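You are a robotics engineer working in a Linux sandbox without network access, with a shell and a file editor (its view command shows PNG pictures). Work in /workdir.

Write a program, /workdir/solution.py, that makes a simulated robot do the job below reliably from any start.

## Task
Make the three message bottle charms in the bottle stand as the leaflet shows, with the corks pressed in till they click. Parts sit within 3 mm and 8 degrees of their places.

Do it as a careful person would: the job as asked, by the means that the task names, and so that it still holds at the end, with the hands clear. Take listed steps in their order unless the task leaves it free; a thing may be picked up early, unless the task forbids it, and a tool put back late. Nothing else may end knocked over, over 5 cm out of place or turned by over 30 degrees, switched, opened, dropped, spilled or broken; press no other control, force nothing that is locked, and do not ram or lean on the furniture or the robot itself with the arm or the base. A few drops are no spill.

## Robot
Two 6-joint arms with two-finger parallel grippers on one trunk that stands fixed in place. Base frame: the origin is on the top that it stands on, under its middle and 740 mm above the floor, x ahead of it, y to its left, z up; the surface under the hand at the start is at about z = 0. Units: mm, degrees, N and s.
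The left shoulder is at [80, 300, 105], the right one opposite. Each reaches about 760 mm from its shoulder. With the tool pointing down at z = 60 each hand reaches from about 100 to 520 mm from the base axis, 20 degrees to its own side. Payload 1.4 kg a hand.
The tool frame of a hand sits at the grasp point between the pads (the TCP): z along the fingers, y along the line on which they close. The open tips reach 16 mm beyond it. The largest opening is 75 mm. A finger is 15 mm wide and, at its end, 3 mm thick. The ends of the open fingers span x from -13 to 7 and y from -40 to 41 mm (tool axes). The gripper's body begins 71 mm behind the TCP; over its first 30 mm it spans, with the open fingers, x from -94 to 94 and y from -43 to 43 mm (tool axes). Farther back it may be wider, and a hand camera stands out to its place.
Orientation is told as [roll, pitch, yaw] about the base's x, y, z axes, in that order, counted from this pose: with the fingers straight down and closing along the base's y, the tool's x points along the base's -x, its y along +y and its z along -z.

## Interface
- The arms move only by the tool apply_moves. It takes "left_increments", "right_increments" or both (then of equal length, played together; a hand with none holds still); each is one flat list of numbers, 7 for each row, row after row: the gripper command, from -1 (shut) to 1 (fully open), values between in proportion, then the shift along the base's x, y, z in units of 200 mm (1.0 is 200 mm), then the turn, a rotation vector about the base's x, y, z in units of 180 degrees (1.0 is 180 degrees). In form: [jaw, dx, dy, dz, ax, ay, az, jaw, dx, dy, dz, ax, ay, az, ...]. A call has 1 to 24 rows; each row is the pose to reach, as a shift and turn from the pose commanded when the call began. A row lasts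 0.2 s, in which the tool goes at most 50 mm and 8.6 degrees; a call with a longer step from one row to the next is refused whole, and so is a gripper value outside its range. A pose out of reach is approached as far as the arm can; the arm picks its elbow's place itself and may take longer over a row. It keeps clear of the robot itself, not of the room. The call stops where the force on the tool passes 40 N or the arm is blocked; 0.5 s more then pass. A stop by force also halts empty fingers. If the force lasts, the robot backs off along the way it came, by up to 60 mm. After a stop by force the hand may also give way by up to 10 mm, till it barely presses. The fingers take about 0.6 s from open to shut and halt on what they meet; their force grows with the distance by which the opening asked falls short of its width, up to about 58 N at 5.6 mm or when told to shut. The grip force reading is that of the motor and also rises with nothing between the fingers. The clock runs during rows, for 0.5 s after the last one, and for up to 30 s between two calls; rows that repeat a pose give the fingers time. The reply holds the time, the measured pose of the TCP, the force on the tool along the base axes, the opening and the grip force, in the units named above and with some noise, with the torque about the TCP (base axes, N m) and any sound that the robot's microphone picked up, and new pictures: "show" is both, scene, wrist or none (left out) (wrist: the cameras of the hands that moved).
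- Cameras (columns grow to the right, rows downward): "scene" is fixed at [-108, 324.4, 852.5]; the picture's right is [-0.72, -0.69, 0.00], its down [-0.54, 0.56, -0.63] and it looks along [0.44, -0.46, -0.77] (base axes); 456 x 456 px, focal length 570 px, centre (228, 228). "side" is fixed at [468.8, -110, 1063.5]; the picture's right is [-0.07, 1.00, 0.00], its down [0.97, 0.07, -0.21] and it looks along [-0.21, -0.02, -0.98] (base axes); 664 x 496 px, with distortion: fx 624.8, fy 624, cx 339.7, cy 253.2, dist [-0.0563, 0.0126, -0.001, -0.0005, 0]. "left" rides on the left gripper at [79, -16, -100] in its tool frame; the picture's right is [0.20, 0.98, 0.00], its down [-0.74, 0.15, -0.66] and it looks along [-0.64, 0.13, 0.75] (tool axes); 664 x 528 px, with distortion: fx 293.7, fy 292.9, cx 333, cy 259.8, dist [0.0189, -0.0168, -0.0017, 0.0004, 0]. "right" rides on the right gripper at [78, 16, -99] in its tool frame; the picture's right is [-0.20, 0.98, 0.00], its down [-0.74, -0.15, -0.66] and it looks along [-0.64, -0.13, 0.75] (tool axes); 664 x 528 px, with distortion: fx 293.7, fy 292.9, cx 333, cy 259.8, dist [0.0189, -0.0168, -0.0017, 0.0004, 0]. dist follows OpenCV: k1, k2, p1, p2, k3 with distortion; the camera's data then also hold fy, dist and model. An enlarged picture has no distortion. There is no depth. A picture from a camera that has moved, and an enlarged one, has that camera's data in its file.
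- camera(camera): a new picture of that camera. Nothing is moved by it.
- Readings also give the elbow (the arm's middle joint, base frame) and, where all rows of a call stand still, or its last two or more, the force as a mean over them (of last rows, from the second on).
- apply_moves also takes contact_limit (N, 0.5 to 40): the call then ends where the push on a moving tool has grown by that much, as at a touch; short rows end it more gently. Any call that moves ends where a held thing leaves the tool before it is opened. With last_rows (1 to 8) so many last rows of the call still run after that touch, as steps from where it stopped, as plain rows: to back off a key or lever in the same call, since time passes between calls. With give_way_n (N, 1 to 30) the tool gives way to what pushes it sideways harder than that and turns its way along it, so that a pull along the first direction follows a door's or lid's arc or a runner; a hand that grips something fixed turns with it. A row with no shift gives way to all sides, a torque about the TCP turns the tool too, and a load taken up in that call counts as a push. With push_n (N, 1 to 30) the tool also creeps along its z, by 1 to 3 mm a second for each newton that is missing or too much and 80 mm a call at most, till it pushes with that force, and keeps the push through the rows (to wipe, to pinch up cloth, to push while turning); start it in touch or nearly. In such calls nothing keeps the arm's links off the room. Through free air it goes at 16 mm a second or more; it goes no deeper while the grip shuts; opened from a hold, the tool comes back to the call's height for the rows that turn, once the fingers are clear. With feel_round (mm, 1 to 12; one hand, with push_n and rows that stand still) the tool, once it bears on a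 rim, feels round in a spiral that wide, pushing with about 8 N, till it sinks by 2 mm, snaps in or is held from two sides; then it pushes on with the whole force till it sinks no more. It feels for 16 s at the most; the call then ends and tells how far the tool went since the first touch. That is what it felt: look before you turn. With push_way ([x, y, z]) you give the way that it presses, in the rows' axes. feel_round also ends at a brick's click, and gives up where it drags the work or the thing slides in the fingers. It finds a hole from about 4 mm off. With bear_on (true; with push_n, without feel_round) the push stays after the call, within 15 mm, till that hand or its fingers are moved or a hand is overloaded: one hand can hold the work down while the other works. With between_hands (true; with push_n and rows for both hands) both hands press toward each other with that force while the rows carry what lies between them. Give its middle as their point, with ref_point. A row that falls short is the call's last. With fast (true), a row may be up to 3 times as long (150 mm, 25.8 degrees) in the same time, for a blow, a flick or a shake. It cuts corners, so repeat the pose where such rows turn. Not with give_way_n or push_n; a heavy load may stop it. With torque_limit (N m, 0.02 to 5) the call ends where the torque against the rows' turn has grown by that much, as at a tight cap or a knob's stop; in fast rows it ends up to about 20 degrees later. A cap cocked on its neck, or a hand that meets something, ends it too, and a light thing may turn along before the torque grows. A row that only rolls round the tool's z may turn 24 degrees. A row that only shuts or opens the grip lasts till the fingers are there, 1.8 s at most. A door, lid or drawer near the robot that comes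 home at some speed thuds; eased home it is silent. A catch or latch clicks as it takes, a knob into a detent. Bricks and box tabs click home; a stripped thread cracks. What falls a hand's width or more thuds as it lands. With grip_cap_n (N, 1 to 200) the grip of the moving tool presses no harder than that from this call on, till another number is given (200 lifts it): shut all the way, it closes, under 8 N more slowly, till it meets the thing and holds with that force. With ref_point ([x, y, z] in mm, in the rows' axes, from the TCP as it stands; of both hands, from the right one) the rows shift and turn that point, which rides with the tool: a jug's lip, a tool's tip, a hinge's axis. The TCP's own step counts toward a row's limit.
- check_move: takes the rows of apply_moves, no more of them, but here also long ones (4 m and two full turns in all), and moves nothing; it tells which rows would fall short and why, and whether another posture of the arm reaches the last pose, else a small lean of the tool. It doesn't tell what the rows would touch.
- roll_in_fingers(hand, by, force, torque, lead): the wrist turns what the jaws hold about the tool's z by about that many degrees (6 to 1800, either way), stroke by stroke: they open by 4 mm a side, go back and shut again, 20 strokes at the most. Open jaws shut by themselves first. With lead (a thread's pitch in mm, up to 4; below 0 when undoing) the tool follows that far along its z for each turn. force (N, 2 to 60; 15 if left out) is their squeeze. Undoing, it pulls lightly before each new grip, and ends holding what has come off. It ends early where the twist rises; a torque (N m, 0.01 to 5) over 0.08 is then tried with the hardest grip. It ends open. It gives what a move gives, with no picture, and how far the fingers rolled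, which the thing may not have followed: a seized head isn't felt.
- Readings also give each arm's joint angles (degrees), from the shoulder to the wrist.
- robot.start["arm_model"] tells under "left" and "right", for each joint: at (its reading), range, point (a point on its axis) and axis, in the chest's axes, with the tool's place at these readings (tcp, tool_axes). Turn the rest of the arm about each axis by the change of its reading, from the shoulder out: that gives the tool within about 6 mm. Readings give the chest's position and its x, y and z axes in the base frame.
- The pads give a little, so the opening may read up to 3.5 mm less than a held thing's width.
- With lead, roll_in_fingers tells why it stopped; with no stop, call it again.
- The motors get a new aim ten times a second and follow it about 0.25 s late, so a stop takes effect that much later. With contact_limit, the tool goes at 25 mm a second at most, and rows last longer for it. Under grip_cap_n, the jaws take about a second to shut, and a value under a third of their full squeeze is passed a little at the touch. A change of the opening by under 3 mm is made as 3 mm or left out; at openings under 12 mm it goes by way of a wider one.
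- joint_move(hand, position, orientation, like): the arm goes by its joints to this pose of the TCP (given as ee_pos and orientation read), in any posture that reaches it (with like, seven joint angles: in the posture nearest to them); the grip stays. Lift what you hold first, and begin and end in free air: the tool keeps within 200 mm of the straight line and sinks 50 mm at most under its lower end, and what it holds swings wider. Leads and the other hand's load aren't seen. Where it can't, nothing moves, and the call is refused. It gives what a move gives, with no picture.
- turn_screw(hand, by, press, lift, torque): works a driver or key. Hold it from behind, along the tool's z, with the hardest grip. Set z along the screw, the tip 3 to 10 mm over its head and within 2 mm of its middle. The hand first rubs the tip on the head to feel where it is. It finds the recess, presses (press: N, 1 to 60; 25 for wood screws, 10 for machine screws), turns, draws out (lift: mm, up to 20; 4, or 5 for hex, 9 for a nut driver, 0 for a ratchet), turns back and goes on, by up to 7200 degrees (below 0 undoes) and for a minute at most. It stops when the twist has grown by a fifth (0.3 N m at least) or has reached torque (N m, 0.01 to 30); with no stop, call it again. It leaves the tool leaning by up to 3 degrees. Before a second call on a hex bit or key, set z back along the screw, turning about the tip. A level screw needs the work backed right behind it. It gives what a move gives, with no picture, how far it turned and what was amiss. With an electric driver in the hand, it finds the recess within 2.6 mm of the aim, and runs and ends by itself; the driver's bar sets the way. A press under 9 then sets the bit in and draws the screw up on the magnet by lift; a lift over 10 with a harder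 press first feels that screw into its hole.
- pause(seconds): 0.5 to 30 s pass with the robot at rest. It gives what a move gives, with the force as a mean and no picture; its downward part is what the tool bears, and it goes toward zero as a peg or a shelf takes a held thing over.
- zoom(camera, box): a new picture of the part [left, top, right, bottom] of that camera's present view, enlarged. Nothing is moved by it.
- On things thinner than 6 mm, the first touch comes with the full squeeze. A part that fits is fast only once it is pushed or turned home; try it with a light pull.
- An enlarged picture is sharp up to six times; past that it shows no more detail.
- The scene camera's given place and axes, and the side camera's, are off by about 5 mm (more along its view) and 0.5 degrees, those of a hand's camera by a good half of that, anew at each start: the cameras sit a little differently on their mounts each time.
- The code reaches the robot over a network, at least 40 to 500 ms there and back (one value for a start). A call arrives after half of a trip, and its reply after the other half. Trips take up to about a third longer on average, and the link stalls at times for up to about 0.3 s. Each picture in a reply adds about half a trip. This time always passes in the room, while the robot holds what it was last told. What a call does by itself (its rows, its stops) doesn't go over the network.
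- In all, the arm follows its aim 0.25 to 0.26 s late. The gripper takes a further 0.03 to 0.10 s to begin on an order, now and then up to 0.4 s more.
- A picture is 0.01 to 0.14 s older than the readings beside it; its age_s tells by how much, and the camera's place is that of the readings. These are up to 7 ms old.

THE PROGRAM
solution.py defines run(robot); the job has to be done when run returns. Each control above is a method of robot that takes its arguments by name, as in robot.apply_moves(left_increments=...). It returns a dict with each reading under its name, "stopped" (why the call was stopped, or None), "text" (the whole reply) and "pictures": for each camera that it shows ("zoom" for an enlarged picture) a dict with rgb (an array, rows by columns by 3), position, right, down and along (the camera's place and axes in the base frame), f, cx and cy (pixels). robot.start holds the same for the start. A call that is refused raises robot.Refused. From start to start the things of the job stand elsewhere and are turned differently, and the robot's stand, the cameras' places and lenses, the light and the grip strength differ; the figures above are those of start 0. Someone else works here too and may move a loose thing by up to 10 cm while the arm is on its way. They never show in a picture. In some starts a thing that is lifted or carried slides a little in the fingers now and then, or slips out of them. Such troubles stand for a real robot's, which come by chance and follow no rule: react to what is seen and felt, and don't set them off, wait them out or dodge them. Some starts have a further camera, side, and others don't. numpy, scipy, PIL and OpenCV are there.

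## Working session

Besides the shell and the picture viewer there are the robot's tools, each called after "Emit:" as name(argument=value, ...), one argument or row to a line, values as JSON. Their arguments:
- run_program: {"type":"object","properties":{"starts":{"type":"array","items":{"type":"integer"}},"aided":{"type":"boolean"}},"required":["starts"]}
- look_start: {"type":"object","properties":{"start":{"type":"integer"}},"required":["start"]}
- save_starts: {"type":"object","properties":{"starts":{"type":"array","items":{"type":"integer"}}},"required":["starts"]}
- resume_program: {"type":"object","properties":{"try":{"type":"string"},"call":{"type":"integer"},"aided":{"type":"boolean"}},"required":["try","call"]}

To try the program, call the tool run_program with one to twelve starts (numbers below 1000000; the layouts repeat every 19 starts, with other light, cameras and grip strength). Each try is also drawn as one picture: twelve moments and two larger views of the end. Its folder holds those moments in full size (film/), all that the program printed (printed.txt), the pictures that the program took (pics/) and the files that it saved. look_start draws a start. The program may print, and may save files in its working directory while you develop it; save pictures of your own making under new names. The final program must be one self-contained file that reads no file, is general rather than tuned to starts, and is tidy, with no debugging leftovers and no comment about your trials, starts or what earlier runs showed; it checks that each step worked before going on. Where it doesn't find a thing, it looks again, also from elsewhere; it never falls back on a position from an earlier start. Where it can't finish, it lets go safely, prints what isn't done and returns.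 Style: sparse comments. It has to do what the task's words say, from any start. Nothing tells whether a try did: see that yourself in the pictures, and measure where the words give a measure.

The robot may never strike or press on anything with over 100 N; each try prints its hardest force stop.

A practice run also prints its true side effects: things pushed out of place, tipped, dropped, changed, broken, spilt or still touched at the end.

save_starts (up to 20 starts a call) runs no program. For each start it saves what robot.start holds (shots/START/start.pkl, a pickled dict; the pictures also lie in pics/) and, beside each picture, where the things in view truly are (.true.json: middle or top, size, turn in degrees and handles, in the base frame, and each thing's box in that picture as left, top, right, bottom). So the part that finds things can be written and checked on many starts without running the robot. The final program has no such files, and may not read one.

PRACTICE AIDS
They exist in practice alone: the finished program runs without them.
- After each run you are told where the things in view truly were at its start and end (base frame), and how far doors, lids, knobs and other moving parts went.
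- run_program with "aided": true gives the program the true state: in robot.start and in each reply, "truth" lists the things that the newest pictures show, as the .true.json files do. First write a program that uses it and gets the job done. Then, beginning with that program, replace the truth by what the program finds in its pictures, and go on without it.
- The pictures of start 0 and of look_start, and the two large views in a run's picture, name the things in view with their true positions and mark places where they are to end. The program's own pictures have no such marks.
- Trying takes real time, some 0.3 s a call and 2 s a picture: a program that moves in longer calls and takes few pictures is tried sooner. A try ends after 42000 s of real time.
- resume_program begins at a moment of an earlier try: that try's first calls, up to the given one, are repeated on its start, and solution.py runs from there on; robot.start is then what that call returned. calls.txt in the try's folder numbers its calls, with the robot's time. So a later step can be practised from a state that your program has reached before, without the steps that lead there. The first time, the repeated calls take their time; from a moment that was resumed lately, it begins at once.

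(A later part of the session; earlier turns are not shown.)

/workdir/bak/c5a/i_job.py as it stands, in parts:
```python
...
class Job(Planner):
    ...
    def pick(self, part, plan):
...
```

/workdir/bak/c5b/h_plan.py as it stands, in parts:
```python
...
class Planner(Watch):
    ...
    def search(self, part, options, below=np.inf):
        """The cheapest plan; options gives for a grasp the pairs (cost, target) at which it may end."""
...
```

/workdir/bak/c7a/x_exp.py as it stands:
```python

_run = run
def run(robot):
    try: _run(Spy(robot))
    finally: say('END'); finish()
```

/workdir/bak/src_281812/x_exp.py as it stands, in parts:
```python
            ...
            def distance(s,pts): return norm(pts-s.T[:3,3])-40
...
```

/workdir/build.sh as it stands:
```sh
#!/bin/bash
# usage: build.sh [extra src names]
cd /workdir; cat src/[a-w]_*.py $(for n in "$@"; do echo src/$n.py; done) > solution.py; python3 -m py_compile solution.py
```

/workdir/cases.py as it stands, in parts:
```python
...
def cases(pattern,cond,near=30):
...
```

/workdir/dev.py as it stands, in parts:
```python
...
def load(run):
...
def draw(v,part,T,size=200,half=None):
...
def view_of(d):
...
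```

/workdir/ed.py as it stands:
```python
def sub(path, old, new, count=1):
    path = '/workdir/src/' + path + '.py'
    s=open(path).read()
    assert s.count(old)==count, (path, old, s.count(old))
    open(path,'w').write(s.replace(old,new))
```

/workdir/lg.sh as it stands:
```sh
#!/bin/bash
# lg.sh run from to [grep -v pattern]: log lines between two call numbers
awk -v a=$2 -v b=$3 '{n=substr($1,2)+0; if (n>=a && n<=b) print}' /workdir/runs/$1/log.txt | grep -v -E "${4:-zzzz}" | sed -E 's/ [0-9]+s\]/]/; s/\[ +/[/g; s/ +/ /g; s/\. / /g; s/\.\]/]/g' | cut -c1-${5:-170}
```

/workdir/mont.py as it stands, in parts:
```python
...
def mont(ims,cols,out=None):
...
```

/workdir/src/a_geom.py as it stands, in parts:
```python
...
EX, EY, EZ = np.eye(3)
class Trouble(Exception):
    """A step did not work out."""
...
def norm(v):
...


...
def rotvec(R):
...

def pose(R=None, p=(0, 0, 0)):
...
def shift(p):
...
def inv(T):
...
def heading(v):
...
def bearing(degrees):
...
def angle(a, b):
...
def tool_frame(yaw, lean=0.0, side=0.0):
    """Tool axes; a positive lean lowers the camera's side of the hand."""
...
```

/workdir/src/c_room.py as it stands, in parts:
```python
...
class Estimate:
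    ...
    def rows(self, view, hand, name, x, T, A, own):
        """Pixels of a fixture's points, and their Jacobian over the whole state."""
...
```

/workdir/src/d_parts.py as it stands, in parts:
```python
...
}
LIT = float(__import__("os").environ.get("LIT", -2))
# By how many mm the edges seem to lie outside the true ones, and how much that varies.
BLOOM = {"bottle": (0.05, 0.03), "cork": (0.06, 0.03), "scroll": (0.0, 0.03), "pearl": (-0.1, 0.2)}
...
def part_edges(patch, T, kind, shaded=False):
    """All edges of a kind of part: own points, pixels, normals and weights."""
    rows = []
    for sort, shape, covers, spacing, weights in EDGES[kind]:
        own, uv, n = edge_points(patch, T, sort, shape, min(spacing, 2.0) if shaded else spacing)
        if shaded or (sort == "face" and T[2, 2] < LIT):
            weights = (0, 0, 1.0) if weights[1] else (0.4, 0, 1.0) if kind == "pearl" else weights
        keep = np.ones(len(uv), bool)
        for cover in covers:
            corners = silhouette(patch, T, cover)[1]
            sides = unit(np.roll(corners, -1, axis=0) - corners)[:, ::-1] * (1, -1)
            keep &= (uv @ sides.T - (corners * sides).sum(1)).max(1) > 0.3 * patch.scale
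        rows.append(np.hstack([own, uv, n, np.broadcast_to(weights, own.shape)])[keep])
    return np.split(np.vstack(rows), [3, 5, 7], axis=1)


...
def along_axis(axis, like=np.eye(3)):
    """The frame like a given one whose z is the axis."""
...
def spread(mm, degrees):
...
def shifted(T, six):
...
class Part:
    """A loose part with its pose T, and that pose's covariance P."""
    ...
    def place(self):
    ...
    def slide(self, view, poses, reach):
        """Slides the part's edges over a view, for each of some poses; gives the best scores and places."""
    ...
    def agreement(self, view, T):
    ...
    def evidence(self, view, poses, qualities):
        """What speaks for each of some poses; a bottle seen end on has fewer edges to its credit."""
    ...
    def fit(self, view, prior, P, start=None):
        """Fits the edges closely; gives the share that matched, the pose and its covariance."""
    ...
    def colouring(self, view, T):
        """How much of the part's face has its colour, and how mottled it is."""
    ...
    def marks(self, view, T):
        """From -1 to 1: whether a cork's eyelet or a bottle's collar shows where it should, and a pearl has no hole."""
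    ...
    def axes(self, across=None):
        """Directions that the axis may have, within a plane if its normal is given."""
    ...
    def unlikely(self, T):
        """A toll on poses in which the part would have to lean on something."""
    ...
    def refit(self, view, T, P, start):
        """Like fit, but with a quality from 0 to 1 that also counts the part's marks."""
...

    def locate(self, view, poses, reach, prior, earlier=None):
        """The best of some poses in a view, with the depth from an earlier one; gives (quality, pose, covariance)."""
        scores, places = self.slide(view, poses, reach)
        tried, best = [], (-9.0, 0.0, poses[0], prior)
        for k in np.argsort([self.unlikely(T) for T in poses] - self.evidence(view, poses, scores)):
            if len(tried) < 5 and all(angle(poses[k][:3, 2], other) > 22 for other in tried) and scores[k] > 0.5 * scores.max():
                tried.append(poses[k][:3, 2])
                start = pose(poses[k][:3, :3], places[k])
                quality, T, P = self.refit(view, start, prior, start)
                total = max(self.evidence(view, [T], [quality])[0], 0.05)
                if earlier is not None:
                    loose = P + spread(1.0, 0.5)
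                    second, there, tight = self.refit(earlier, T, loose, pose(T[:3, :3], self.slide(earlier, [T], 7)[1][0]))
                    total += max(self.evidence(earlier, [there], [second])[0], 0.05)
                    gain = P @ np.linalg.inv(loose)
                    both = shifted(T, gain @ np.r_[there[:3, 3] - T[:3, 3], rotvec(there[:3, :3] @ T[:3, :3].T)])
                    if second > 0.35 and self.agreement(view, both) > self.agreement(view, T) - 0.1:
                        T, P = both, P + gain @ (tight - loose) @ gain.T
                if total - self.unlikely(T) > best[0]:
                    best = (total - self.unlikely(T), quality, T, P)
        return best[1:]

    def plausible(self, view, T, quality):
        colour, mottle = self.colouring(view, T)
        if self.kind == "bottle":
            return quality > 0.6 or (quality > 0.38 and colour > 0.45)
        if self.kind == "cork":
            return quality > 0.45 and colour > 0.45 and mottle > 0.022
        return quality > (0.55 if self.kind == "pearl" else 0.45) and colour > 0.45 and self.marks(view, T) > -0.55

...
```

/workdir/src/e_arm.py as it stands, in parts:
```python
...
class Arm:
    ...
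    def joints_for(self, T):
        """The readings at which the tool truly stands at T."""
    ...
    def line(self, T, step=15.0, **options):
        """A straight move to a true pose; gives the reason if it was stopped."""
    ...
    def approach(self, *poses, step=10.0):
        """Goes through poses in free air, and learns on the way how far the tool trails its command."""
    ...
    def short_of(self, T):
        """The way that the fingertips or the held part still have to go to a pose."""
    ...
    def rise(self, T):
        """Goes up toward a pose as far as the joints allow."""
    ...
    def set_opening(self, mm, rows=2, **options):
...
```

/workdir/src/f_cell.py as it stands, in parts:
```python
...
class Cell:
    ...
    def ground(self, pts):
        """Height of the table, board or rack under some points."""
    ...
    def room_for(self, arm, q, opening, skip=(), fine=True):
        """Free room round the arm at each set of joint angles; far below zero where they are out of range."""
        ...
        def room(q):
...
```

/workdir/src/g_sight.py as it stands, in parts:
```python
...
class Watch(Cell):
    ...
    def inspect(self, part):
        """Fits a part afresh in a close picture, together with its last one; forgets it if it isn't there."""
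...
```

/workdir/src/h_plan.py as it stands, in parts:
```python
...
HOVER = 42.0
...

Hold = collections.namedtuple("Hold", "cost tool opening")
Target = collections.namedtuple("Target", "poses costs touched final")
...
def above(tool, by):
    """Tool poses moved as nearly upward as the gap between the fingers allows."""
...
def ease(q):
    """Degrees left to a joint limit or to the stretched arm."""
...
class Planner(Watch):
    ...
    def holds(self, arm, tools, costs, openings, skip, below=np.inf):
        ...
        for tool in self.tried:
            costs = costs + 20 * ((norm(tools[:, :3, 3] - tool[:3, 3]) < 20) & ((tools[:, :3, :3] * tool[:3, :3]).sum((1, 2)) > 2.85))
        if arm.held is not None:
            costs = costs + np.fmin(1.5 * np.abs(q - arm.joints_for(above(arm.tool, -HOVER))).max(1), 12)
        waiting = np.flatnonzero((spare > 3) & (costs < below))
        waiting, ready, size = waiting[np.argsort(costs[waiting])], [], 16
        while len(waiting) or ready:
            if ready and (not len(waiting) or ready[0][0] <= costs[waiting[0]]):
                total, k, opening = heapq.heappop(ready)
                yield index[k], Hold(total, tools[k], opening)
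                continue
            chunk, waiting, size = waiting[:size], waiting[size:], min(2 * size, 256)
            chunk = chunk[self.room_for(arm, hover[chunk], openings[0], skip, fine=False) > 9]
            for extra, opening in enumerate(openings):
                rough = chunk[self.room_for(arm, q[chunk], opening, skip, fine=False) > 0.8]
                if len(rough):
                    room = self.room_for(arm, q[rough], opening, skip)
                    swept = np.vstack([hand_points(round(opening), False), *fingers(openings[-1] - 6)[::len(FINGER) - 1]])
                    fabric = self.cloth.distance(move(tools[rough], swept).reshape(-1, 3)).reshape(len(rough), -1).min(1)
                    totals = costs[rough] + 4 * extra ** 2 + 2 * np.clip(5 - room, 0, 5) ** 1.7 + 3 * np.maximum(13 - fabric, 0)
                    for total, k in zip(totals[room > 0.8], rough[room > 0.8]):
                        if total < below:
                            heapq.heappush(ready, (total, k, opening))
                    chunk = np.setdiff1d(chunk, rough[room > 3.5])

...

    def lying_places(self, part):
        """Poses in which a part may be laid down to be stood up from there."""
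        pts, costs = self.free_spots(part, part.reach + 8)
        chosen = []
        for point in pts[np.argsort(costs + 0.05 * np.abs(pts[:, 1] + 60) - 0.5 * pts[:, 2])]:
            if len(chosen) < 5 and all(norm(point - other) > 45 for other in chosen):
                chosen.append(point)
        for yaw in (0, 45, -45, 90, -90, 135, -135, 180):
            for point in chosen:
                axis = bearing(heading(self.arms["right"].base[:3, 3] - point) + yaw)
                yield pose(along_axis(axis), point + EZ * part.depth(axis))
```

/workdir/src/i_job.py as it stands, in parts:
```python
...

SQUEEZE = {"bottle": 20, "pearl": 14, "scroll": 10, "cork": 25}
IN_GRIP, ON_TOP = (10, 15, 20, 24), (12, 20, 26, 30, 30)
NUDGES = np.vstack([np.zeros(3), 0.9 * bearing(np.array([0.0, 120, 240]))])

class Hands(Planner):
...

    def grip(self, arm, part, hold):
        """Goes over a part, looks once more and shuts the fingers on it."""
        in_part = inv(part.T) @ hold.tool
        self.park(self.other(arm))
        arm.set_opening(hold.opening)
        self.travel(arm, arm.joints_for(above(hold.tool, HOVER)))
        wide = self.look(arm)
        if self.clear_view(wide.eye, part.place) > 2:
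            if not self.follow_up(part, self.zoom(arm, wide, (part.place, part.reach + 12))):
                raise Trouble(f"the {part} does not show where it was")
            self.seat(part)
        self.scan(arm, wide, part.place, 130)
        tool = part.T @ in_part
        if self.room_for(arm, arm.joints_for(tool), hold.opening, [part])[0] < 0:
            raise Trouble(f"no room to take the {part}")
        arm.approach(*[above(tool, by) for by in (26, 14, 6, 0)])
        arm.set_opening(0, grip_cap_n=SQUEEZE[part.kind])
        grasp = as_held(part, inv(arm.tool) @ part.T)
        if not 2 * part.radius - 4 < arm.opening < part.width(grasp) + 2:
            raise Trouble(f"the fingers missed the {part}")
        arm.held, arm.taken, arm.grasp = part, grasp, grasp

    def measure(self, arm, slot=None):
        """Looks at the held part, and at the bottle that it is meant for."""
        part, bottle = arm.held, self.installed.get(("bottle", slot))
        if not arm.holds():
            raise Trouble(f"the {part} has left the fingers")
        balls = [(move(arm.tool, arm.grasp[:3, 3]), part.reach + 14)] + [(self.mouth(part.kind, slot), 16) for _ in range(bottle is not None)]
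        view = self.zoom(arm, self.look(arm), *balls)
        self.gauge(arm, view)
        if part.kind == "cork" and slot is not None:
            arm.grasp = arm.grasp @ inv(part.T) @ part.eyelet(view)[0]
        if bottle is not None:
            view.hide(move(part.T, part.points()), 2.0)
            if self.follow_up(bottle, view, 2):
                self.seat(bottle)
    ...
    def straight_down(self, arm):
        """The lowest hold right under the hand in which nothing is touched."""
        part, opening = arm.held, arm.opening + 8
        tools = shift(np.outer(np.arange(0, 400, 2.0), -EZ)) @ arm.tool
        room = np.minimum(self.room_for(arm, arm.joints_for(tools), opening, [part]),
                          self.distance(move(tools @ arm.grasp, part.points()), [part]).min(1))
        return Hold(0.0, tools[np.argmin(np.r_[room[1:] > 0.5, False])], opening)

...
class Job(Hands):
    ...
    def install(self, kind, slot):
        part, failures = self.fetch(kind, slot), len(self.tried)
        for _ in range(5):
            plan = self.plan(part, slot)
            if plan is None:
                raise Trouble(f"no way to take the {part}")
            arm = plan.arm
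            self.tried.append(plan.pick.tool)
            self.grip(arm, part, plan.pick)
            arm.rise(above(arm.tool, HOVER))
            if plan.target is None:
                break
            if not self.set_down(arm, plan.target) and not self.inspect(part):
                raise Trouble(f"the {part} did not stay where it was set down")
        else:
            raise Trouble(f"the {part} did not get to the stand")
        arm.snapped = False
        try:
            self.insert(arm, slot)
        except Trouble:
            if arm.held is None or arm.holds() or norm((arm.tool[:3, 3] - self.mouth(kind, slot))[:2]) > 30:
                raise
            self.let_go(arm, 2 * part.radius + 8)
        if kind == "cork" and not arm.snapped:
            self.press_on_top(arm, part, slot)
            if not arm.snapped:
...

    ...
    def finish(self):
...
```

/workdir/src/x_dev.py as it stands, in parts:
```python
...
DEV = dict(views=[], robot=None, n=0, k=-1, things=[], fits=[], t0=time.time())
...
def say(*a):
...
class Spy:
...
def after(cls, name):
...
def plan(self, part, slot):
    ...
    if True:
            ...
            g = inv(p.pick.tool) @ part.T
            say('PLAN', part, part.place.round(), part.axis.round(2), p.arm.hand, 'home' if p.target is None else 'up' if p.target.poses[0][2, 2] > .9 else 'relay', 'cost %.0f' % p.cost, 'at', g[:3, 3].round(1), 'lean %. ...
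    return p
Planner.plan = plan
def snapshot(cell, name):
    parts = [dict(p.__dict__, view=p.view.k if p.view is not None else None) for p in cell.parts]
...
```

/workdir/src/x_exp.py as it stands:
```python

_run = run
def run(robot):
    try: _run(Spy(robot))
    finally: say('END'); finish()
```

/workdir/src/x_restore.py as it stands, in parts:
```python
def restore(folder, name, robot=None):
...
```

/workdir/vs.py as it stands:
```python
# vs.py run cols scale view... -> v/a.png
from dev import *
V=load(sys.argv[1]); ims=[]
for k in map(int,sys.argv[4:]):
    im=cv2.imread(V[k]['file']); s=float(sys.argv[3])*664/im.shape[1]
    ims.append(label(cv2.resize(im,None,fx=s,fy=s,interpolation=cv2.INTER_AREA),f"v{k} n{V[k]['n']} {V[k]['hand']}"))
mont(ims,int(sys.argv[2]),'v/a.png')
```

```bash
cd /workdir; cat > tn.py <<'E'
# false bottles and flips
from cases import *
rng=np.random.default_rng(1); n=0; qs=[]; flips=0; m=0
for run,i,f,d,V,t in cases('01[3-9]* 02*',lambda f:f['kind']=='bottle' and f['tag'] in('seen','NOT'),1e4):
    v=view_of(d); part=Part('bottle',None,f['T']); at=f['T'][:3,3]; far=norm(at-t['at'])
    if far<35 and (t['tilt']<70 or far>6): continue
    axis=f['T'][:3,2]
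    q,T,P=part.locate(v,[pose(along_axis(a),at) for a in part.axes(np.cross(axis,at-v.eye))],18,spread(5,8))
    if far<35:
        m+=1
        if T[:3,2]@axis<0: print('flip',run,i)
    else:
        qs.append(q)
        if part.plausible(v,T,q): print('false',run,i,f['tag'],T[:3,3].round(),'q%.2f c%.2f k%.1f'%(q,part.colouring(v,T)[0],part.marks(v,T)))
print(m,len(qs),np.sort(qs)[::-1][:20])
E
python3 tn.py > v/n1.txt & LIT=0.6 python3 tn.py > v/n2.txt; wait; tail -20 v/n1.txt v/n2.txt
```

```text
tail: option used in invalid context -- 2
```

```bash
cd /workdir; cat v/n1.txt v/n2.txt
```

```text
flip 020_start51 50
flip 020_start51 75
41 34 [0.58 0.48 0.48 0.47 0.47 0.47 0.47 0.46 0.44 0.44 0.43 0.43 0.43 0.4  0.4  0.38 0.37 0.37 0.35 0.35]
false 014_start19 15 NOT [413. 191.   1.] q0.69 c0.18 k1.0
false 014_start26 14 seen [455. 197.  25.] q0.63 c0.18 k1.0
false 018_start19 56 NOT [412. 191.   2.] q0.72 c0.20 k1.0
flip 020_start51 50
41 34 [0.72 0.69 0.63 0.55 0.51 0.48 0.47 0.47 0.47 0.46 0.44 0.43 0.43 0.43 0.4  0.38 0.38 0.38 0.38 0.37]
```

```bash
cd /workdir; cat > t44.py <<'E'
from cases import *
rng=np.random.default_rng(1); rows=[]; ims=[]
for run,i,f,d,V,t in cases('01[3-9]* 02*',lambda f:f['kind']=='bottle' and f['tag'] in('seen','NOT'),9):
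    if t['tilt']<70: continue
    v=view_of(d); part=Part('bottle',None,f['T']); at=f['T'][:3,3]; axis=f['T'][:3,2]
    q,T,P=part.locate(v,[pose(along_axis(a),at) for a in part.axes(np.cross(axis,at-v.eye))],18,spread(5,8))
    c=part.colouring(v,T)[0]; rows.append((c,q))
    if T[:3,2]@axis<0: ims+=[draw(v,part,T,400,36),draw(v,part,f['T'],400,36)]
print(np.array(sorted(rows)[:8]).T); mont(ims,4,'v/a.png')
E
LIT=0.6 python3 t44.py
```

```text
[[0.29 0.57 0.59 0.62 0.63 0.64 0.68 0.7 ]
 [0.71 0.7  0.75 0.73 0.75 0.75 0.6  0.84]]
```

View /workdir/v/a.png

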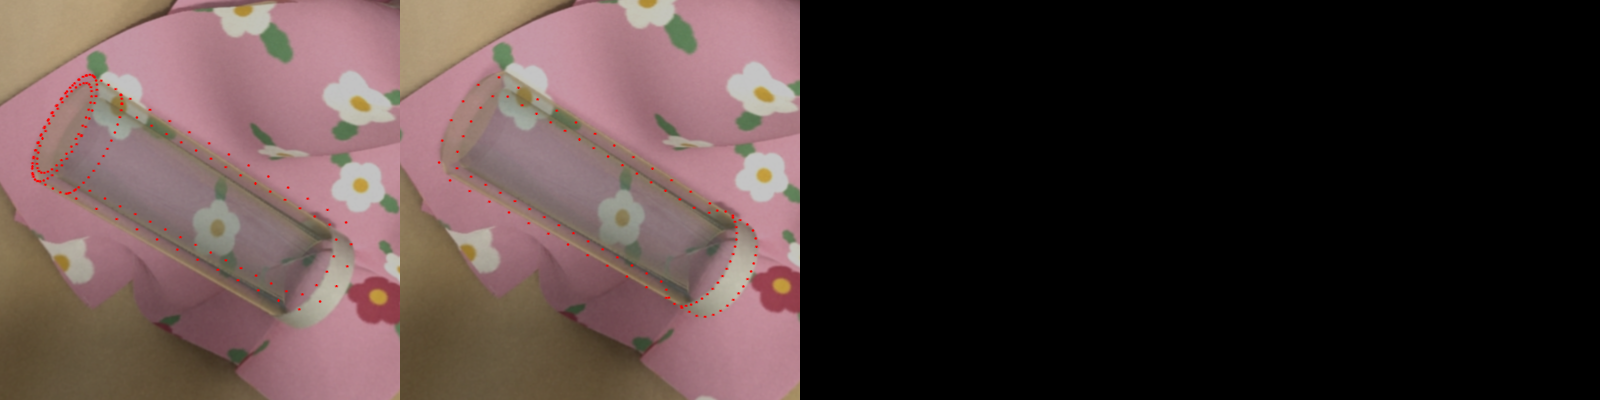

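```bash
cd /workdir; cat > e1.py <<'E'
from ed import sub
sub('d_parts','''LIT = float(__import__("os").environ.get("LIT", -2))
''','')
sub('d_parts','T[2, 2] < LIT','T[2, 2] < 0.6')
s=open('src/d_parts.py').read()
a=s.index('    def locate(self'); b=s.index('    def plausible(self')
s=s[:a]+'''    def weigh(self, view, start, prior, earlier):
        """Fits a pose in a view, with the depth from an earlier one; gives (evidence, quality, pose, covariance)."""
        quality, T, P = self.refit(view, start, prior, start)
        total = max(self.evidence(view, [T], [quality])[0], 0.05)
        if earlier is not None:
            loose = P + spread(1.0, 0.5)
            second, there, tight = self.refit(earlier, T, loose, pose(T[:3, :3], self.slide(earlier, [T], 7)[1][0]))
            total += max(self.evidence(earlier, [there], [second])[0], 0.05)
            gain = P @ np.linalg.inv(loose)
            both = shifted(T, gain @ np.r_[there[:3, 3] - T[:3, 3], rotvec(there[:3, :3] @ T[:3, :3].T)])
            if second > 0.35 and self.agreement(view, both) > self.agreement(view, T) - 0.1:
                T, P = both, P + gain @ (tight - loose) @ gain.T
        return total - self.unlikely(T), quality, T, P

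    def locate(self, view, poses, reach, prior, earlier=None):
        """The best of some poses in a view, as (quality, pose, covariance)."""
        scores, places = self.slide(view, poses, reach)
        tried, fits = [], [(-9.0, 0.0, poses[0], prior)]
        for k in np.argsort([self.unlikely(T) for T in poses] - self.evidence(view, poses, scores)):
            if len(tried) < 5 and all(angle(poses[k][:3, 2], other) > 22 for other in tried) and scores[k] > 0.5 * scores.max():
                tried.append(poses[k][:3, 2])
                fits.append(self.weigh(view, pose(poses[k][:3, :3], places[k]), prior, earlier))
        T = max(fits, key=lambda fit: fit[0])[2]
        if self.kind == "bottle" and abs(T[2, 2]) < 0.5:
            ends = [pose(along_axis(bearing(heading(T[:3, 2]) + 180 + a)), T[:3, 3]) for a in range(-6, 7, 2)]
            scores, places = self.slide(view, ends, 5)
            fits.append(self.weigh(view, pose(ends[scores.argmax()][:3, :3], places[scores.argmax()]), prior, earlier))
        return max(fits, key=lambda fit: fit[0])[1:]

'''+s[b:]
open('src/d_parts.py','w').write(s)
sub('d_parts','''            return quality > 0.6 or (quality > 0.38 and colour > 0.45)''','''            return quality > (0.38 if colour > 0.45 else 0.6 if colour > 0.26 or T[2, 2] > 0.6 else 0.78)''')
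E
python3 e1.py; python3 tn.py > v/n1.txt &  python3 tl.py bottle > v/l1.txt; wait; cat v/n1.txt v/l1.txt
```

```text
flip 020_start51 50
41 34 [0.72 0.69 0.63 0.55 0.51 0.48 0.47 0.47 0.47 0.46 0.44 0.43 0.43 0.43 0.4  0.38 0.38 0.38 0.38 0.37]
020_start51 31 side 3.8 angle 7 q0.96 ok tilt 5/10
87 median [0.51 1.3  0.76 1.  ] 90% [1.37 3.76 0.86 1.  ]
```

```bash
cd /workdir; ./lg.sh 020_start53 160 230 'seated|NOT ' 150 | grep -v "line right left" ; echo; ./lg.sh 020_start42 510 560 'line |seated|NOT ' 170
```

```text
[160] look v68 left [-21 55 -54 73 -4 -21] [] inno [0.31 0.04]
[161] follow f39 bottle [515.6 113.6 9.2] [1 0.01 -0 ] err [-0.4 -0.4 -0.8] tilt 90/90
[162] line left left [-0.39 -0.86 -1.18] 0.28 F [2 -1.2 -0.1] w 34.0
[163] line left left [-0.08 0.26 -2.12] 0.40 F [3.2 -1.8 -0.5] w 34.0
[164] line left left [-0.43 1 -0.43] 0.52 F [2.7 -1.9 0.5] w 34.0
[165] line left left [0.26 0.9 0.74] 0.40 F [3.2 -0.7 1.1] w 34.0
[166] jaw 0 {'grip_cap_n': 20} 19.1 16.8
[168] command off [0.2 -0.1 4.8]
[169] look v70 left [-77 30 -12 57 -4 -6] ['bo', 'st'] inno [2.31 0.19]
[170] gauge f40 bottle [158.3 -90.1 47.9] [0.35 -0.94 -0.03] q0.66 at [19.2 0.4 10.5] ax [-0.97 0.01 0.26] err [0.6 0.5 0.9] tilt 92/91
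[171] line left left [0.01 1.07 -3.15] 0.58 F [1.3 -4.9 0.6] w 19.1
[172] line left left [0.59 -0.25 2.67] 0.14 F [0.1 0.3 0.5] w 19.1
[173] line left left [0.02 -1.65 2.22] 0.10 F [-0.3 -0.4 0 ] w 19.1
[174] line left left [-0.76 0.2 0.37] 0.09 F [-0.2 0.7 1.3] w 19.1
[175] jaw 35.5 {} 35.3 0.1
[177] look v72 left [-77 29 -10 55 -4 -5] ['bo', 'st'] inno [0.74 0.18]
[178] follow f41 bottle [160.2 -87.6 9.6] [0.33 -0.94 -0 ] err [0.5 -0.1 -0.4] tilt 90/90
[178] PLAN bottle [160 -87 10] [0.33 -0.94 -0 ] right home cost 29 at [-9.2 -0 27.6] lean -40 open 33.5 1s
[180] jaw 33.5 {} 33.0 0.0
[182] look v74 right [34 -27 56 43 -46 -65] [] inno [1.1 0.22]
[183] follow f42 bottle [160 -87.3 10 ] [0.32 -0.95 0.02] err [0.4 0.2 0 ] tilt 89/90
[188] jaw 0 {'grip_cap_n': 20} 19.1 16.3
[189] STOP stopped in row 5 (right hand): the held thing left the tool; the commanded pose is now the measured one
[189] TEXT stopped in row 5 (right hand): the held thing left the tool; the commanded pose is now the measured one
[189] TROUBLE install bottle 2 the right arm was stopped: stopped in row 5 (right hand): the held thing left the tool; the commanded pose is now the m
[190] jaw 9.0 {} 9.9 0.0
[190] BEGIN install bottle 2 clock 274.2
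[192] look v76 right [54 -35 22 84 -4 54] ['bo', 'sc', 'st'] inno [0.58 0.11]
[194] seen f44 bottle [159.6 -91.4 9.1] [0.3 -0.95 0.03] q0.78 c0.87 m0.011 k1.0 err [1 1 -0.9] tilt 88/90
[196] look v79 right [59 4 15 82 10 93] ['bo'] inno [0.41 0.22]
[197] seen f45 bottle [159.7 -92.3 8.3] [0.31 -0.95 0.03] q0.69 c0.72 m0.009 k1.0 err [1 0.1 -1.7] tilt 88/90
[197] PLAN bottle [159 -92 10] [0.32 -0.95 0 ] right home cost 33 at [13.8 0 22.6] lean 56 open 33.5 1s
[198] jaw 33.5 {} 34.0 0.1
[200] look v81 right [24 -19 57 51 -32 98] ['bo', 'st'] inno [0.95 0.21]
[201] follow f46 bottle [159.1 -91.6 9.4] [0.32 -0.95 0.01] err [0.4 1 -0.6] tilt 90/90
[206] jaw 0 {'grip_cap_n': 20} 19.5 17.7
[209] look v83 right [-5 -40 59 21 -26 -19] ['sc', 'st'] inno [0.75 0.23]
[210] gauge f47 bottle [318.8 -252.2 81.3] [-0.04 -0.02 1 ] q0.70 at [14.3 -0.2 22.7] ax [-0.8 0.01 -0.6 ] err [-0.6 -0.3 0.3] tilt 2/0
[213] look v85 right [-4 -38 61 20 -25 -19] ['sc', 'st'] inno [1.03 0.13]
[214] gauge f48 bottle [318.1 -253.5 63.5] [0 -0.01 1 ] q0.70 at [14.2 -0.3 22.7] ax [-0.8 0.01 -0.6 ] err [-0.3 0.4 0.5] tilt 0/3
[219] jaw 35.5 {} 35.3 0.1
[222] look v87 right [40 1 15 81 18 -76] ['bo', 'st'] inno [0.77 0.25]
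[223] PEER 2 v88 slant 0 []
[223] follow f49 bottle [317.1 -253.1 40.7] [-0 -0 1] err [-0.2 -0.2 -0.3] tilt 0/0
[223] BEGIN install pearl 0 clock 321.2
[225] look v89 right [-37 24 -10 66 -7 -93] ['sc', 'st'] inno [1.28 0.17]
[226] seen f50 pink pearl [399.2 -586.5 7.6] [-0.01 -0.01 1 ] q0.90 c0.93 m0.026 k0.0 err [-0.5 0.1 0.6] tilt 1/0
[226] PLAN pink pearl [400 -586 7] [-0 0 1] right home cost 19 at [0 -0 13.5] lean -0 open 27.0 1s
[227] jaw 27.0 {} 26.4 0.0
[229] look v91 right [-44 49 -41 83 3 56] ['sc'] inno [1.04 0.1 ]
[230] follow f51 pink pearl [398.9 -586.9 6.9] [0 -0 1] err [-0.6 -0.3 -0.1] tilt 0/0

[512] jaw 0 {'grip_cap_n': 25} 18.5 20.7
[513] command off [0.9 0 5.2]
[516] look v183 right [78 28 5 56 44 -85] ['bo'] inno [0.28 0.06]
[517] gauge f109 cork [299.5 28.9 75.7] [0 -0.01 1 ] q0.71 at [4.1 -0.1 13.1] ax [0.69 0 -0.72] err [0.6 0.5 0.7] tilt 0/0
[522] jaw 35.5 {} 35.5 0.1
[524] look v185 right [78 29 5 56 44 -86] ['bo'] inno [0.49 0.12]
[525] follow f110 cork [299.6 29.5 32.7] [0.01 0 1 ] err [-0.3 0 0.7] tilt 1/0
[525] PLAN cork [300 29 32] [0 0 1] right home cost 12 at [-0 0 13.5] lean -0 open 33.5 0s
[526] jaw 33.5 {} 32.6 0.1
[529] look v187 right [48 28 -12 72 1 101] ['bo'] inno [1.25 0.12]
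[530] follow f111 cork [299.6 29.4 32.5] [0 -0 1] err [-0.3 -0.1 0.5] tilt 0/0
[535] jaw 0 {'grip_cap_n': 25} 18.5 21.3
[536] TROUBLE install cork 2 the cork sits badly in the fingers
[538] look v189 right [49 6 20 61 0 -3] ['bo', 'st'] inno [0.62 0.12]
[539] gauge f112 cork [232 -111.9 58.7] [-0 -0.01 1 ] q0.58 at [0.3 -0.3 10.4] ax [-0 0 -1] err [-0.2 -0.2 0.7] tilt 0/0
[544] jaw 35.5 {} 35.5 0.1
[546] look v191 right [49 7 20 61 0 -3] ['bo', 'st'] inno [0.65 0.05]
[547] follow f113 cork [231.5 -112.4 14.3] [0 0 1] err [0.2 -0.7 0.3] tilt 0/0
[547] BEGIN install cork 2 clock 760.6
[549] look v193 right [47 18 -0 84 11 66] ['bo', 'sc', 'st'] inno [0.21 0.05]
[550] seen f114 cork [231.6 -111.9 14.3] [0.01 -0 1 ] q1.03 c0.84 m0.055 k1.0 err [0.3 -0.2 0.3] tilt 0/0
[550] PLAN cork [232 -112 14] [0 0 1] right home cost 10 at [-0 0 13.5] lean -0 open 33.5 0s
[551] jaw 33.5 {} 32.6 0.1
[553] look v195 right [49 7 19 62 1 -2] ['bo', 'st'] inno [0.57 0.2 ]
[554] follow f115 cork [231.5 -112.2 14.2] [0 0 1] err [0.2 -0.5 0.2] tilt 0/0
[559] jaw 0 {'grip_cap_n': 25} 18.5 22.0
```

```bash
cd /workdir; ./lg.sh 020_start42 530 535 'zzz' 170; cat > t45.py <<'E'
import glob,re,numpy as np
np.set_printoptions(precision=2,suppress=True)
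R=[]
for f in glob.glob('runs/02*/log.txt')+glob.glob('runs/019*/log.txt'):
    L=open(f).read().split('\n')
    for i,l in enumerate(L):
        if "jaw 0 {'grip" in l and '200' not in l.split('jaw')[1]:
            rows=[re.search(r'left \[([^\]]*)\]',x) for x in L[i-4:i] if 'line' in x]
            if len(rows)==4: R.append([[float(v) for v in r.group(1).split()] for r in rows])
R=np.array(R); print(R.shape); print('z mean',R[:,:,2].mean(0),'sd',R[:,:,2].std(0),'xy rms',np.sqrt((R[:,:,:2]**2).sum(2).mean(0)))
print(np.percentile(R[:,3,2],[0,2,10,50,90,98,100]),np.percentile(np.linalg.norm(R[:,3,:2],axis=1),[50,90,98,100]))
print(np.corrcoef(R[:,:,2].T))
E
python3 t45.py
```

```text
[530] follow f111 cork [299.6 29.4 32.5] [0 -0 1] err [-0.3 -0.1 0.5] tilt 0/0
[530] seated [299.7 29.2 32.1] err [-0.2 -0.3 0.1] tilt 0/0
[531] line right left [-0.59 -0.22 3.16] 0.24 F [3.7 5 1.8] w 32.6
[532] line right left [-0.06 0.71 1.63] 0.29 F [-1 -0.7 -0.1] w 32.6
[533] line right left [-0.23 0.16 -0.06] 0.29 F [0.2 0.6 1 ] w 32.6
[534] line right left [0.02 0.45 -0.74] 0.23 F [-0.4 -0.1 1.1] w 32.6
[535] jaw 0 {'grip_cap_n': 25} 18.5 21.3
(231, 4, 3)
z mean [1.11 0.91 0.22 0.28] sd [1.8  1.17 0.88 0.92] xy rms [1.14 0.83 0.78 0.73]
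[-2.87 -1.2  -0.6   0.26  1.16  2.88  5.45] [0.53 1.19 1.58 2.02]
[[ 1.   -0.13 -0.15 -0.27]
 [-0.13  1.    0.18 -0.1 ]
 [-0.15  0.18  1.   -0.3 ]
 [-0.27 -0.1  -0.3   1.  ]]
```

```bash
cd /workdir; cat > e1.py <<'E'
from ed import sub
sub('h_plan','"cost tool opening")','"cost tool opening fabric")')
sub('h_plan','''                total, k, opening = heapq.heappop(ready)
                yield index[k], Hold(total, tools[k], opening)''','''                total, k, *rest = heapq.heappop(ready)
                yield index[k], Hold(total, tools[k], *rest)''')
sub('h_plan','''                    for total, k in zip(totals[room > 0.8], rough[room > 0.8]):
                        if total < below:
                            heapq.heappush(ready, (total, k, opening))
''','''                    for n in np.flatnonzero((room > 0.8) & (totals < below)):
                        heapq.heappush(ready, (totals[n], rough[n], opening, fabric[n]))
''')
sub('h_plan','''    def lying_places(self, part):''','''    def drawing(self, part):
        """The best way to slide a lying part off the fabric, as (arm, hold, step), or None."""
        yaw = heading(part.axis)
        steps = np.vstack([far * bearing(yaw + np.arange(0, 360, 30.0)) for far in (25, 40, 55, 70, 90)])
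        spine = np.outer(np.linspace(-1, 1, 5), bearing(yaw) * (part.reach - 5))
        swept = part.place + 5 * EZ + spine + steps[:, None, None] * np.linspace(0.3, 1, 5)[:, None, None]
        free = (self.distance(swept, [part], cloth=99.0) > part.radius + 4) & (self.ground(swept) == self.ground(part.place))
        gaps = self.cloth.distance(part.place + steps)
        costs = 0.15 * norm(steps) + 0.3 * norm(np.cross(steps, bearing(yaw))) + 2 * np.maximum(36 - gaps, 0)
        keep = free.all((1, 2)) & (gaps > self.cloth.distance(part.place[None]) + 12)
        frames = np.array([tool_frame(yaw + side, lean) for side in (0, 180) for lean in range(-40, 41, 10)])
        tips = frames[:, :, 2] * 16 - frames[:, :, 0] * 6 * np.sign(frames[:, 2, :1])
        tools = np.vstack([pose(frames, part.place + 0.6 * (along + part.radius * EZ) - tips) for along in spine[::2]])
        best = (np.inf, None)
        for arm in self.arms.values() if keep.any() else ():
            holds = self.holds(arm, tools, 40 * (1 + tools[:, 2, 2]), [1.6 * part.radius], [part])
            for _, hold in itertools.islice(holds, 10):
                ends = shift(steps[keep]) @ hold.tool
                q = arm.joints_for(np.array([shift(steps[keep] / 2) @ hold.tool, ends, above(ends, HOVER)]))
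                good = (ease(q) > 3) & (self.room_for(arm, q, hold.opening, [part]).reshape(3, -1) > 2)
                totals = np.where(good.all(0), hold.cost + costs[keep], np.inf)
                if totals.min() < best[0]:
                    best = (totals.min(), (arm, hold, steps[keep][totals.argmin()]))
        return best[1]

    def lying_places(self, part):''')
sub('i_job','''    def grip(self, arm, part, hold):
        """Goes over a part, looks once more and shuts the fingers on it."""
''','''    def come_to(self, arm, part, hold):
        """Goes over a part, looks once more and lowers the fingers to it."""
''')
sub('i_job','''        arm.approach(*[above(tool, by) for by in (26, 14, 6, 0)])
        arm.set_opening(0, grip_cap_n=SQUEEZE[part.kind])
''','''        arm.approach(*[above(tool, by) for by in (26, 14, 6, 0)])
        for _ in range(2):
            if norm(arm.short_of(tool)) > 1.6:
                arm.approach(tool)
        return tool

    def draw_off(self, arm, part, hold, step):
        """Slides a part along under the fingertips: fingers that shut near the fabric may catch it."""
        tool = self.come_to(arm, part, hold)
        for by in (-5 * EZ, step - 5 * EZ, step):
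            if arm.line(shift(by) @ tool, 5.0):
                break
        part.T, part.view = shift((arm.tool - tool)[:3, 3] * (1, 1, 0)) @ part.T, None
        arm.set_opening(hold.opening + 8)
        arm.rise(above(arm.tool, HOVER))

    def grip(self, arm, part, hold):
        self.come_to(arm, part, hold)
        arm.set_opening(0, grip_cap_n=SQUEEZE[part.kind])
''')
sub('i_job','Hold(0.0, tools[np.argmin(np.r_[room[1:] > 0.5, False])], opening)','Hold(0.0, tools[np.argmin(np.r_[room[1:] > 0.5, False])], opening, 0.0)')
sub('i_job','''        for _ in range(5):
            plan = self.plan(part, slot)
            if plan is None:
''','''        for turn_ in range(6):
            plan = self.plan(part, slot)
            fabric = self.cloth.distance(part.place[None])[0] - 15 if plan is None else plan.pick.fabric
            drawing = self.drawing(part) if fabric < 18 and abs(part.axis[2]) < 0.5 and turn_ < 3 else None
            if drawing is not None:
                self.draw_off(drawing[0], part, *drawing[1:])
                if not self.inspect(part):
                    raise Trouble(f"the {part} was lost by the fabric")
                continue
            if plan is None:
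''')
sub('i_job','"bottle": 20,','"bottle": 35,')
sub('i_job','0.9 * bearing(np.array([0.0, 120, 240]))','1.8 * bearing(np.array([0.0, 120, 240, 60, 180, 300]))')
sub('x_dev','''def snapshot(''','''@after(Planner, 'drawing')
def _(r, self, part): say('DRAW', r and (r[0].hand, 'cost %.0f' % r[1].cost, r[1].tool[:3, 2].round(2), r[1].tool[:3, 3].round(), r[2].round()))
def snapshot(''')
sub('x_dev',"'open', p.pick.opening,","'open', p.pick.opening, 'fab %.0f' % p.pick.fabric,")
E
python3 e1.py; cat > t46.py <<'E'
from dev import *
for run,snap,at in (('020_start51','s196',(381,182,10)),('020_start52','s176',(351,134,10))):
    cell=restore('runs/'+run,snap); part=min(cell.parts,key=lambda p:norm(p.place-at)); cell.tried=[]
    t=time.time(); p=cell.plan(part,0); r=cell.drawing(part); print(part.place,p.cost,p.pick.fabric,r and (r[0].hand,r[1].cost,r[1].tool[:3,2:].T,r[2]),time.time()-t)
    part.T=shift(r[2])@part.T; p=cell.plan(part,0); print(' then',p.arm.hand,p.cost,p.pick.fabric)
E
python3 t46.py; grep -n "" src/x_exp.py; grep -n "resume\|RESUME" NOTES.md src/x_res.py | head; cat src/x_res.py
```

```text
[380.41 181.8    9.96] 123.60473334718043 7.681182765132178 ('left', np.float64(23.724707444104148), array([[ -0.  ,  -0.17,  -0.98],
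       [379.99, 163.27,  32.61]]), array([ 34.18, -20.78,   0.  ])) 4.895161390304565
 then right 79.11873389306245 12.648377659530427
[350.73 133.77  13.18] 118.05262859683583 2.0796534661888018 ('left', np.float64(37.12783837729989), array([[  0.  ,   0.  ,  -1.  ],
       [350.03, 118.38,  35.03]]), array([89.91, -4.1 ,  0.  ])) 4.748574495315552
 then left 73.17624240089764 3.765334356263947
1:
2:_run = run
3:def run(robot):
4:    try: _run(Spy(robot))
5:    finally: say('END'); finish()
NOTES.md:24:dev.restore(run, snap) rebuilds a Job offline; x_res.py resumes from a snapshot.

def run(robot):
    robot=Spy(robot)
    try:
        cell=restore('/workdir/runs/014_start23','s_scroll1',robot); DEV['cell']=cell
        for h,a in cell.arms.items(): a.reply=dict(a.reply,**robot.start)
        cell.install('cork',1); say('DONE')
    except Exception:
        say(traceback.format_exc()); print('CRASH')
    finish()
```

```bash
cd /workdir; cat > e1.py <<'E'
from ed import sub
sub('h_plan','3 * np.maximum(13 - fabric, 0)','3 * np.maximum(20 - fabric, 0)')
sub('h_plan','(25, 40, 55, 70, 90)','(12, 18, 25, 32, 40, 50, 65, 85)')
sub('h_plan','''        gaps = self.cloth.distance(part.place + steps)
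        costs = 0.15 * norm(steps) + 0.3 * norm(np.cross(steps, bearing(yaw))) + 2 * np.maximum(36 - gaps, 0)
        keep = free.all((1, 2)) & (gaps > self.cloth.distance(part.place[None]) + 12)
''','''        gaps = np.sort([self.cloth.distance(part.place + along + np.vstack([steps, 0 * EZ])) for along in spine], axis=0)[3:].mean(0)
        costs = 0.15 * norm(steps) + 0.3 * norm(np.cross(steps, bearing(yaw))) + 2 * np.maximum(42 - gaps[:-1], 0)
        keep = free.all((1, 2)) & (gaps[:-1] > gaps[-1] + 9)
''')
sub('i_job','fabric < 18','fabric < 16')
E
python3 e1.py; python3 t46.py; python3 vs.py 020_start52 2 1 73 75
```

```text
[380.41 181.8    9.96] 144.60473334718046 7.681182765132178 ('left', np.float64(44.72470744410415), array([[ -0.  ,  -0.17,  -0.98],
       [379.99, 163.27,  32.61]]), array([ 21.36, -12.99,   0.  ])) 4.818450689315796
 then right 96.4068181125374 19.497623944804168
[350.73 133.77  13.18] 139.05262859683583 2.0796534661888018 ('left', np.float64(58.127838377299895), array([[  0.  ,   0.  ,  -1.  ],
       [350.03, 118.38,  35.03]]), array([ 11.5, -22.2,   0. ])) 3.9140679836273193
 then right 91.11083848353769 15.04990997101256
```

View /workdir/v/a.png

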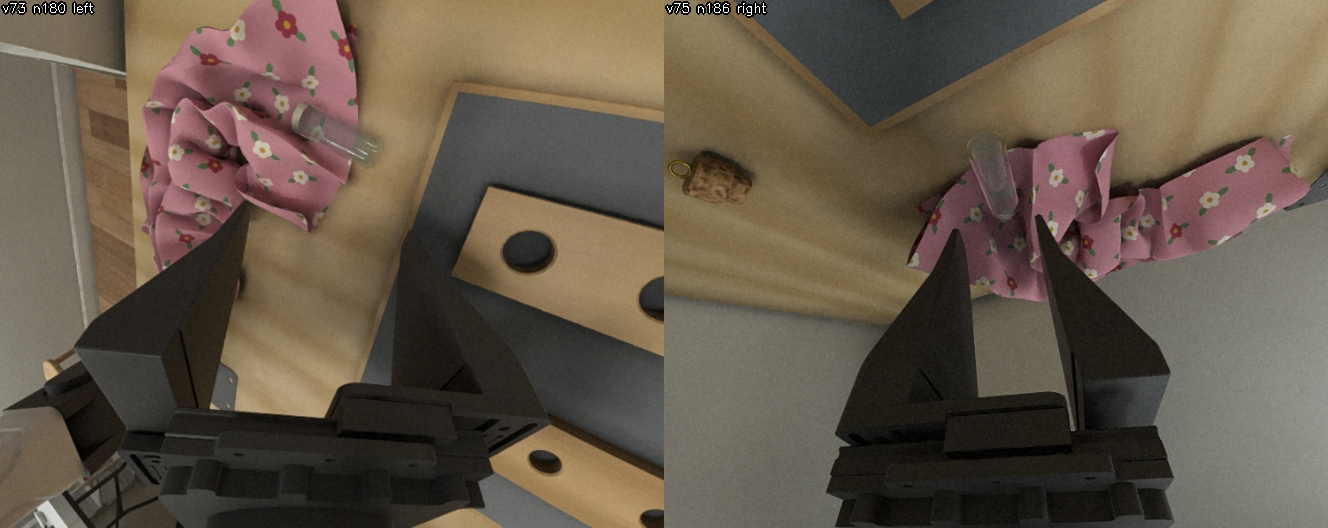

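```bash
cd /workdir; cat > res.sh <<'E'
#!/bin/bash
# res.sh run snapshot "python statement on cell"
cat > /workdir/src/x_res.py <<F

def run(robot):
    robot=Spy(robot); DEV['n']=${2:1}
    try:
        cell=restore('/workdir/runs/$1','$2',robot); DEV['cell']=cell
        DEV['things']=pickle.load(open('/workdir/runs/$1/views.pkl','rb'))[25]['things']
        for h,a in cell.arms.items(): a.reply=dict(a.reply,**robot.start)
        $3
        say('DONE')
    except Exception:
        say(traceback.format_exc()); print('CRASH')
    finish()
F
cd /workdir; ./build.sh x_dev x_restore x_res
E
chmod +x res.sh; ./res.sh 020_start51 s196 "cell.attempt(cell.install,'bottle',0)"; sed -n 194,198p runs/020_start51/calls.txt | cut -c1-100
```

```text
194 322.1 s apply_moves
195 322.4 s camera
196 322.8 s zoom
197 327.9 s apply_moves
198 331.9 s apply_moves
```

Emit:
resume_program(
  try="020_start51",
  call=196,
  aided=true,
)

```text
start 51: the program ran to its end; ended at 465 s after 83 calls; force stops 0; side effects: cover fabric was pushed out of place; picture: runs/021_start51/film.png
truly, at the start (base frame, mm): charm bottle middle [420.0, -13.0, 10.0], turned 89.0 degrees; pink glass pearl middle [223.0, -369.0, 7.0], turned -2.0 degrees; blue paper scroll middle [271.0, -566.0, 23.0], turned 58.0 degrees; charm bottle middle [382.0, 181.0, 10.0], turned 179.0 degrees; yellow glass pearl middle [288.0, -461.0, 15.0], turned 153.0 degrees; green paper scroll middle [225.0, -415.0, 23.0], turned 165.0 degrees; charm bottle middle [262.0, 120.0, 37.0], turned -113.0 degrees; teal glass pearl middle [240.0, -571.0, 15.0], turned -61.0 degrees; red paper scroll middle [237.0, -494.0, 23.0], turned -18.0 degrees; cork stopper middle [402.0, 86.0, 10.0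], turned -101.0 degrees; cork stopper middle [466.0, -57.0, 10.0], turned 8.0 degrees; cork stopper middle [209.0, 125.0, 18.0], turned 39.0 degrees; bottle charm leaflet middle [521.0, -321.0, 133.0], turned -91.0 degrees; floral fabric middle [288.0, 280.0, 22.0], its own corners [[221.0, 370.0, 6.0], [161.0, 274.0, 0.0], [300.0, 191.0, 23.0], [410.0, 196.0, 1.0]], 23% lying open; bottle stand middle [217.0, -247.0, 11.0], turned -90.0 degrees; purple paper scroll middle [317.0, -527.0, 23.0], turned -90.0 degrees
truly, at the end (base frame, mm): charm bottle middle [307.0, -187.0, 10.0], turned 28.0 degrees; pink glass pearl middle [223.0, -369.0, 7.0], turned -2.0 degrees; blue paper scroll middle [271.0, -566.0, 23.0], turned 58.0 degrees; charm bottle middle [216.0, -191.0, 41.0], turned 87.0 degrees; yellow glass pearl middle [288.0, -461.0, 15.0], turned 153.0 degrees; green paper scroll middle [225.0, -415.0, 23.0], turned 165.0 degrees; charm bottle middle [216.0, -247.0, 41.0], turned 159.0 degrees; teal glass pearl middle [240.0, -571.0, 15.0], turned -61.0 degrees; red paper scroll middle [237.0, -494.0, 23.0], turned -18.0 degrees; cork stopper middle [385.0, -130.0, 10.0], turned 85.0 degrees; cork stopper middle [450.0, -101.0, 10.0], turned -38.0 degrees; cork stopper middle [209.0, 125.0, 18.0], turned 39.0 degrees; bottle stand middle [217.0, -247.0, 11.0], turned -90.0 degrees; floral fabric middle [334.0, -128.0, 32.0], its own corners [[477.0, -14.0, 0.0], [367.0, 43.0, 8.0], [223.0, -237.0, 20.0], [240.0, -273.0, 50.0]], 28% lying open; bottle board middle [257.0, 8.0, 10.0], turned -90.0 degrees; black glass pearl middle [207.0, -477.0, 18.0], turned -90.0 degrees
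```

```bash
cd /workdir; ./lg.sh 021_start51 0 250 'seated|NOT ' 170 | head -70; python3 vs.py 021_start51 4 0.6 0 2 4 5 6 7 8 10
```

```text
[196] BEGIN install bottle 0 clock 322.8
[199] look v0 left [-18 20 -5 79 -11 -97] [] inno [1.29 0.03]
[200] seen f0 bottle [381.5 182.2 8.5] [-0.03 1 0.06] q0.70 c0.68 m0.021 k1.0 err [1.8 -0 -1.5] tilt 86/89
[200] PLAN bottle [381 182 10] [-0.02 1 0.01] right relay cost 142 at [-14.9 0 26.9] lean 132 open 33.5 fab 9 4s
[200] DRAW ('left', 'cost 50', array([0., 0., -1]), array([382., 166., 32]), array([22., -12., 0]))
[201] jaw 15.600000000000001 {} 17.3 0.1
[204] look v2 left [-29 21 1 66 0 57] ['bo'] inno [0.37 0.1 ]
[205] follow f1 bottle [380.4 181.3 9.9] [0.01 1 0.01] err [0.5 -0.8 -0.1] tilt 89/89
[208] line left left [-0.03 0 -0.62] 0.87 F [1.7 -0.6 0.3] w 17.3
[209] line left left [1.05 -0.55 2.9 ] 0.38 F [-0.3 0 0.5] w 17.3
[210] line left left [-1.28 0.62 0.38] 0.39 F [-0.1 -0.1 -0.5] w 17.3
[211] line left left [0.47 -0.5 0.63] 0.34 F [0.8 -0.2 0.3] w 17.3
[212] line left left [6.32 -1.1 8.41] 1.96 F [0.9 -0.4 3.6] w 16.0
[213] line left left [-0.17 6.59 8.27] 1.99 F [-1.7 0.8 3.6] w 16.0
[214] line left left [-0.29 4.5 3.83] 1.28 F [-2.3 2.1 0.9] w 16.0
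[215] jaw 23.6 {} 23.9 0.0
[218] look v6 left [-24 15 1 62 6 47] ['bo'] inno [0.88 0.12]
[221] look v8 left [-12 29 -18 80 24 63] ['bo'] inno [1.17 0.2 ]
[222] seen f5 bottle [390.8 174.1 7.6] [-0.13 0.99 -0.02] q0.61 c0.56 m0.012 k1.0 err [3.8 -3 -2.4] tilt 91/89
[225] PLAN bottle [391 176 10] [-0.13 0.99 -0 ] right relay cost 93 at [-17.7 -0 22.9] lean 118 open 27.5 fab 19 6s
[227] jaw 27.5 {} 26.8 0.1
[229] look v13 right [51 60 -61 68 -17 -42] [] inno [0.39 0.09]
[230] follow f9 bottle [388.6 176.6 10.6] [-0.1 0.99 -0 ] err [1.6 -0.5 0.6] tilt 90/89
[233] line right left [0.74 -1.47 -6.21] 0.67 F [0.7 0.5 -0.5] w 26.8
[234] line right left [0.07 -0.74 0.33] 0.51 F [2.1 1.4 0.2] w 26.8
[235] line right left [-0.24 1.63 3.06] 0.46 F [0.7 1.2 0 ] w 26.8
[236] line right left [-0.53 0.03 0.76] 0.52 F [1.2 0.6 0.4] w 26.8
[237] jaw 0 {'grip_cap_n': 35} 19.1 35.4
[241] look v17 right [21 11 15 71 27 105] ['st'] inno [1.24 0.26]
[242] gauge f12 bottle [354 -256.9 52.5] [0.15 -0.99 0.03] q0.51 at [-17.6 0.5 26.6] ax [-0.9 0 0.44] err [1 -2.1 -0.5] tilt 88/89
[243] line right left [1.04 0.07 2.07] 0.44 F [-1.1 0.6 -0.8] w 19.1
[244] line right left [-1.23 -0.38 0.46] 0.50 F [-0.1 0.7 0 ] w 19.1
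[245] line right left [0.01 -0.69 -0.14] 0.36 F [1 1.1 0.7] w 19.1
[246] line right left [-0.36 -0.2 0.05] 0.42 F [-1.3 -0.9 1.2] w 19.1
[247] jaw 35.5 {} 35.1 0.1
[249] look v19 right [20 11 16 70 26 104] ['sc', 'st'] inno [0.84 0.1 ]
[250] follow f13 bottle [350.6 -256.5 10.2] [0.17 -0.99 0.02] err [0.6 -1.7 -1.8] tilt 89/89
[250] PLAN bottle [351 -257 10] [0.17 -0.99 0.01] right home cost 44 at [-3.9 0 17.4] lean -48 open 33.5 fab 429 2s
```

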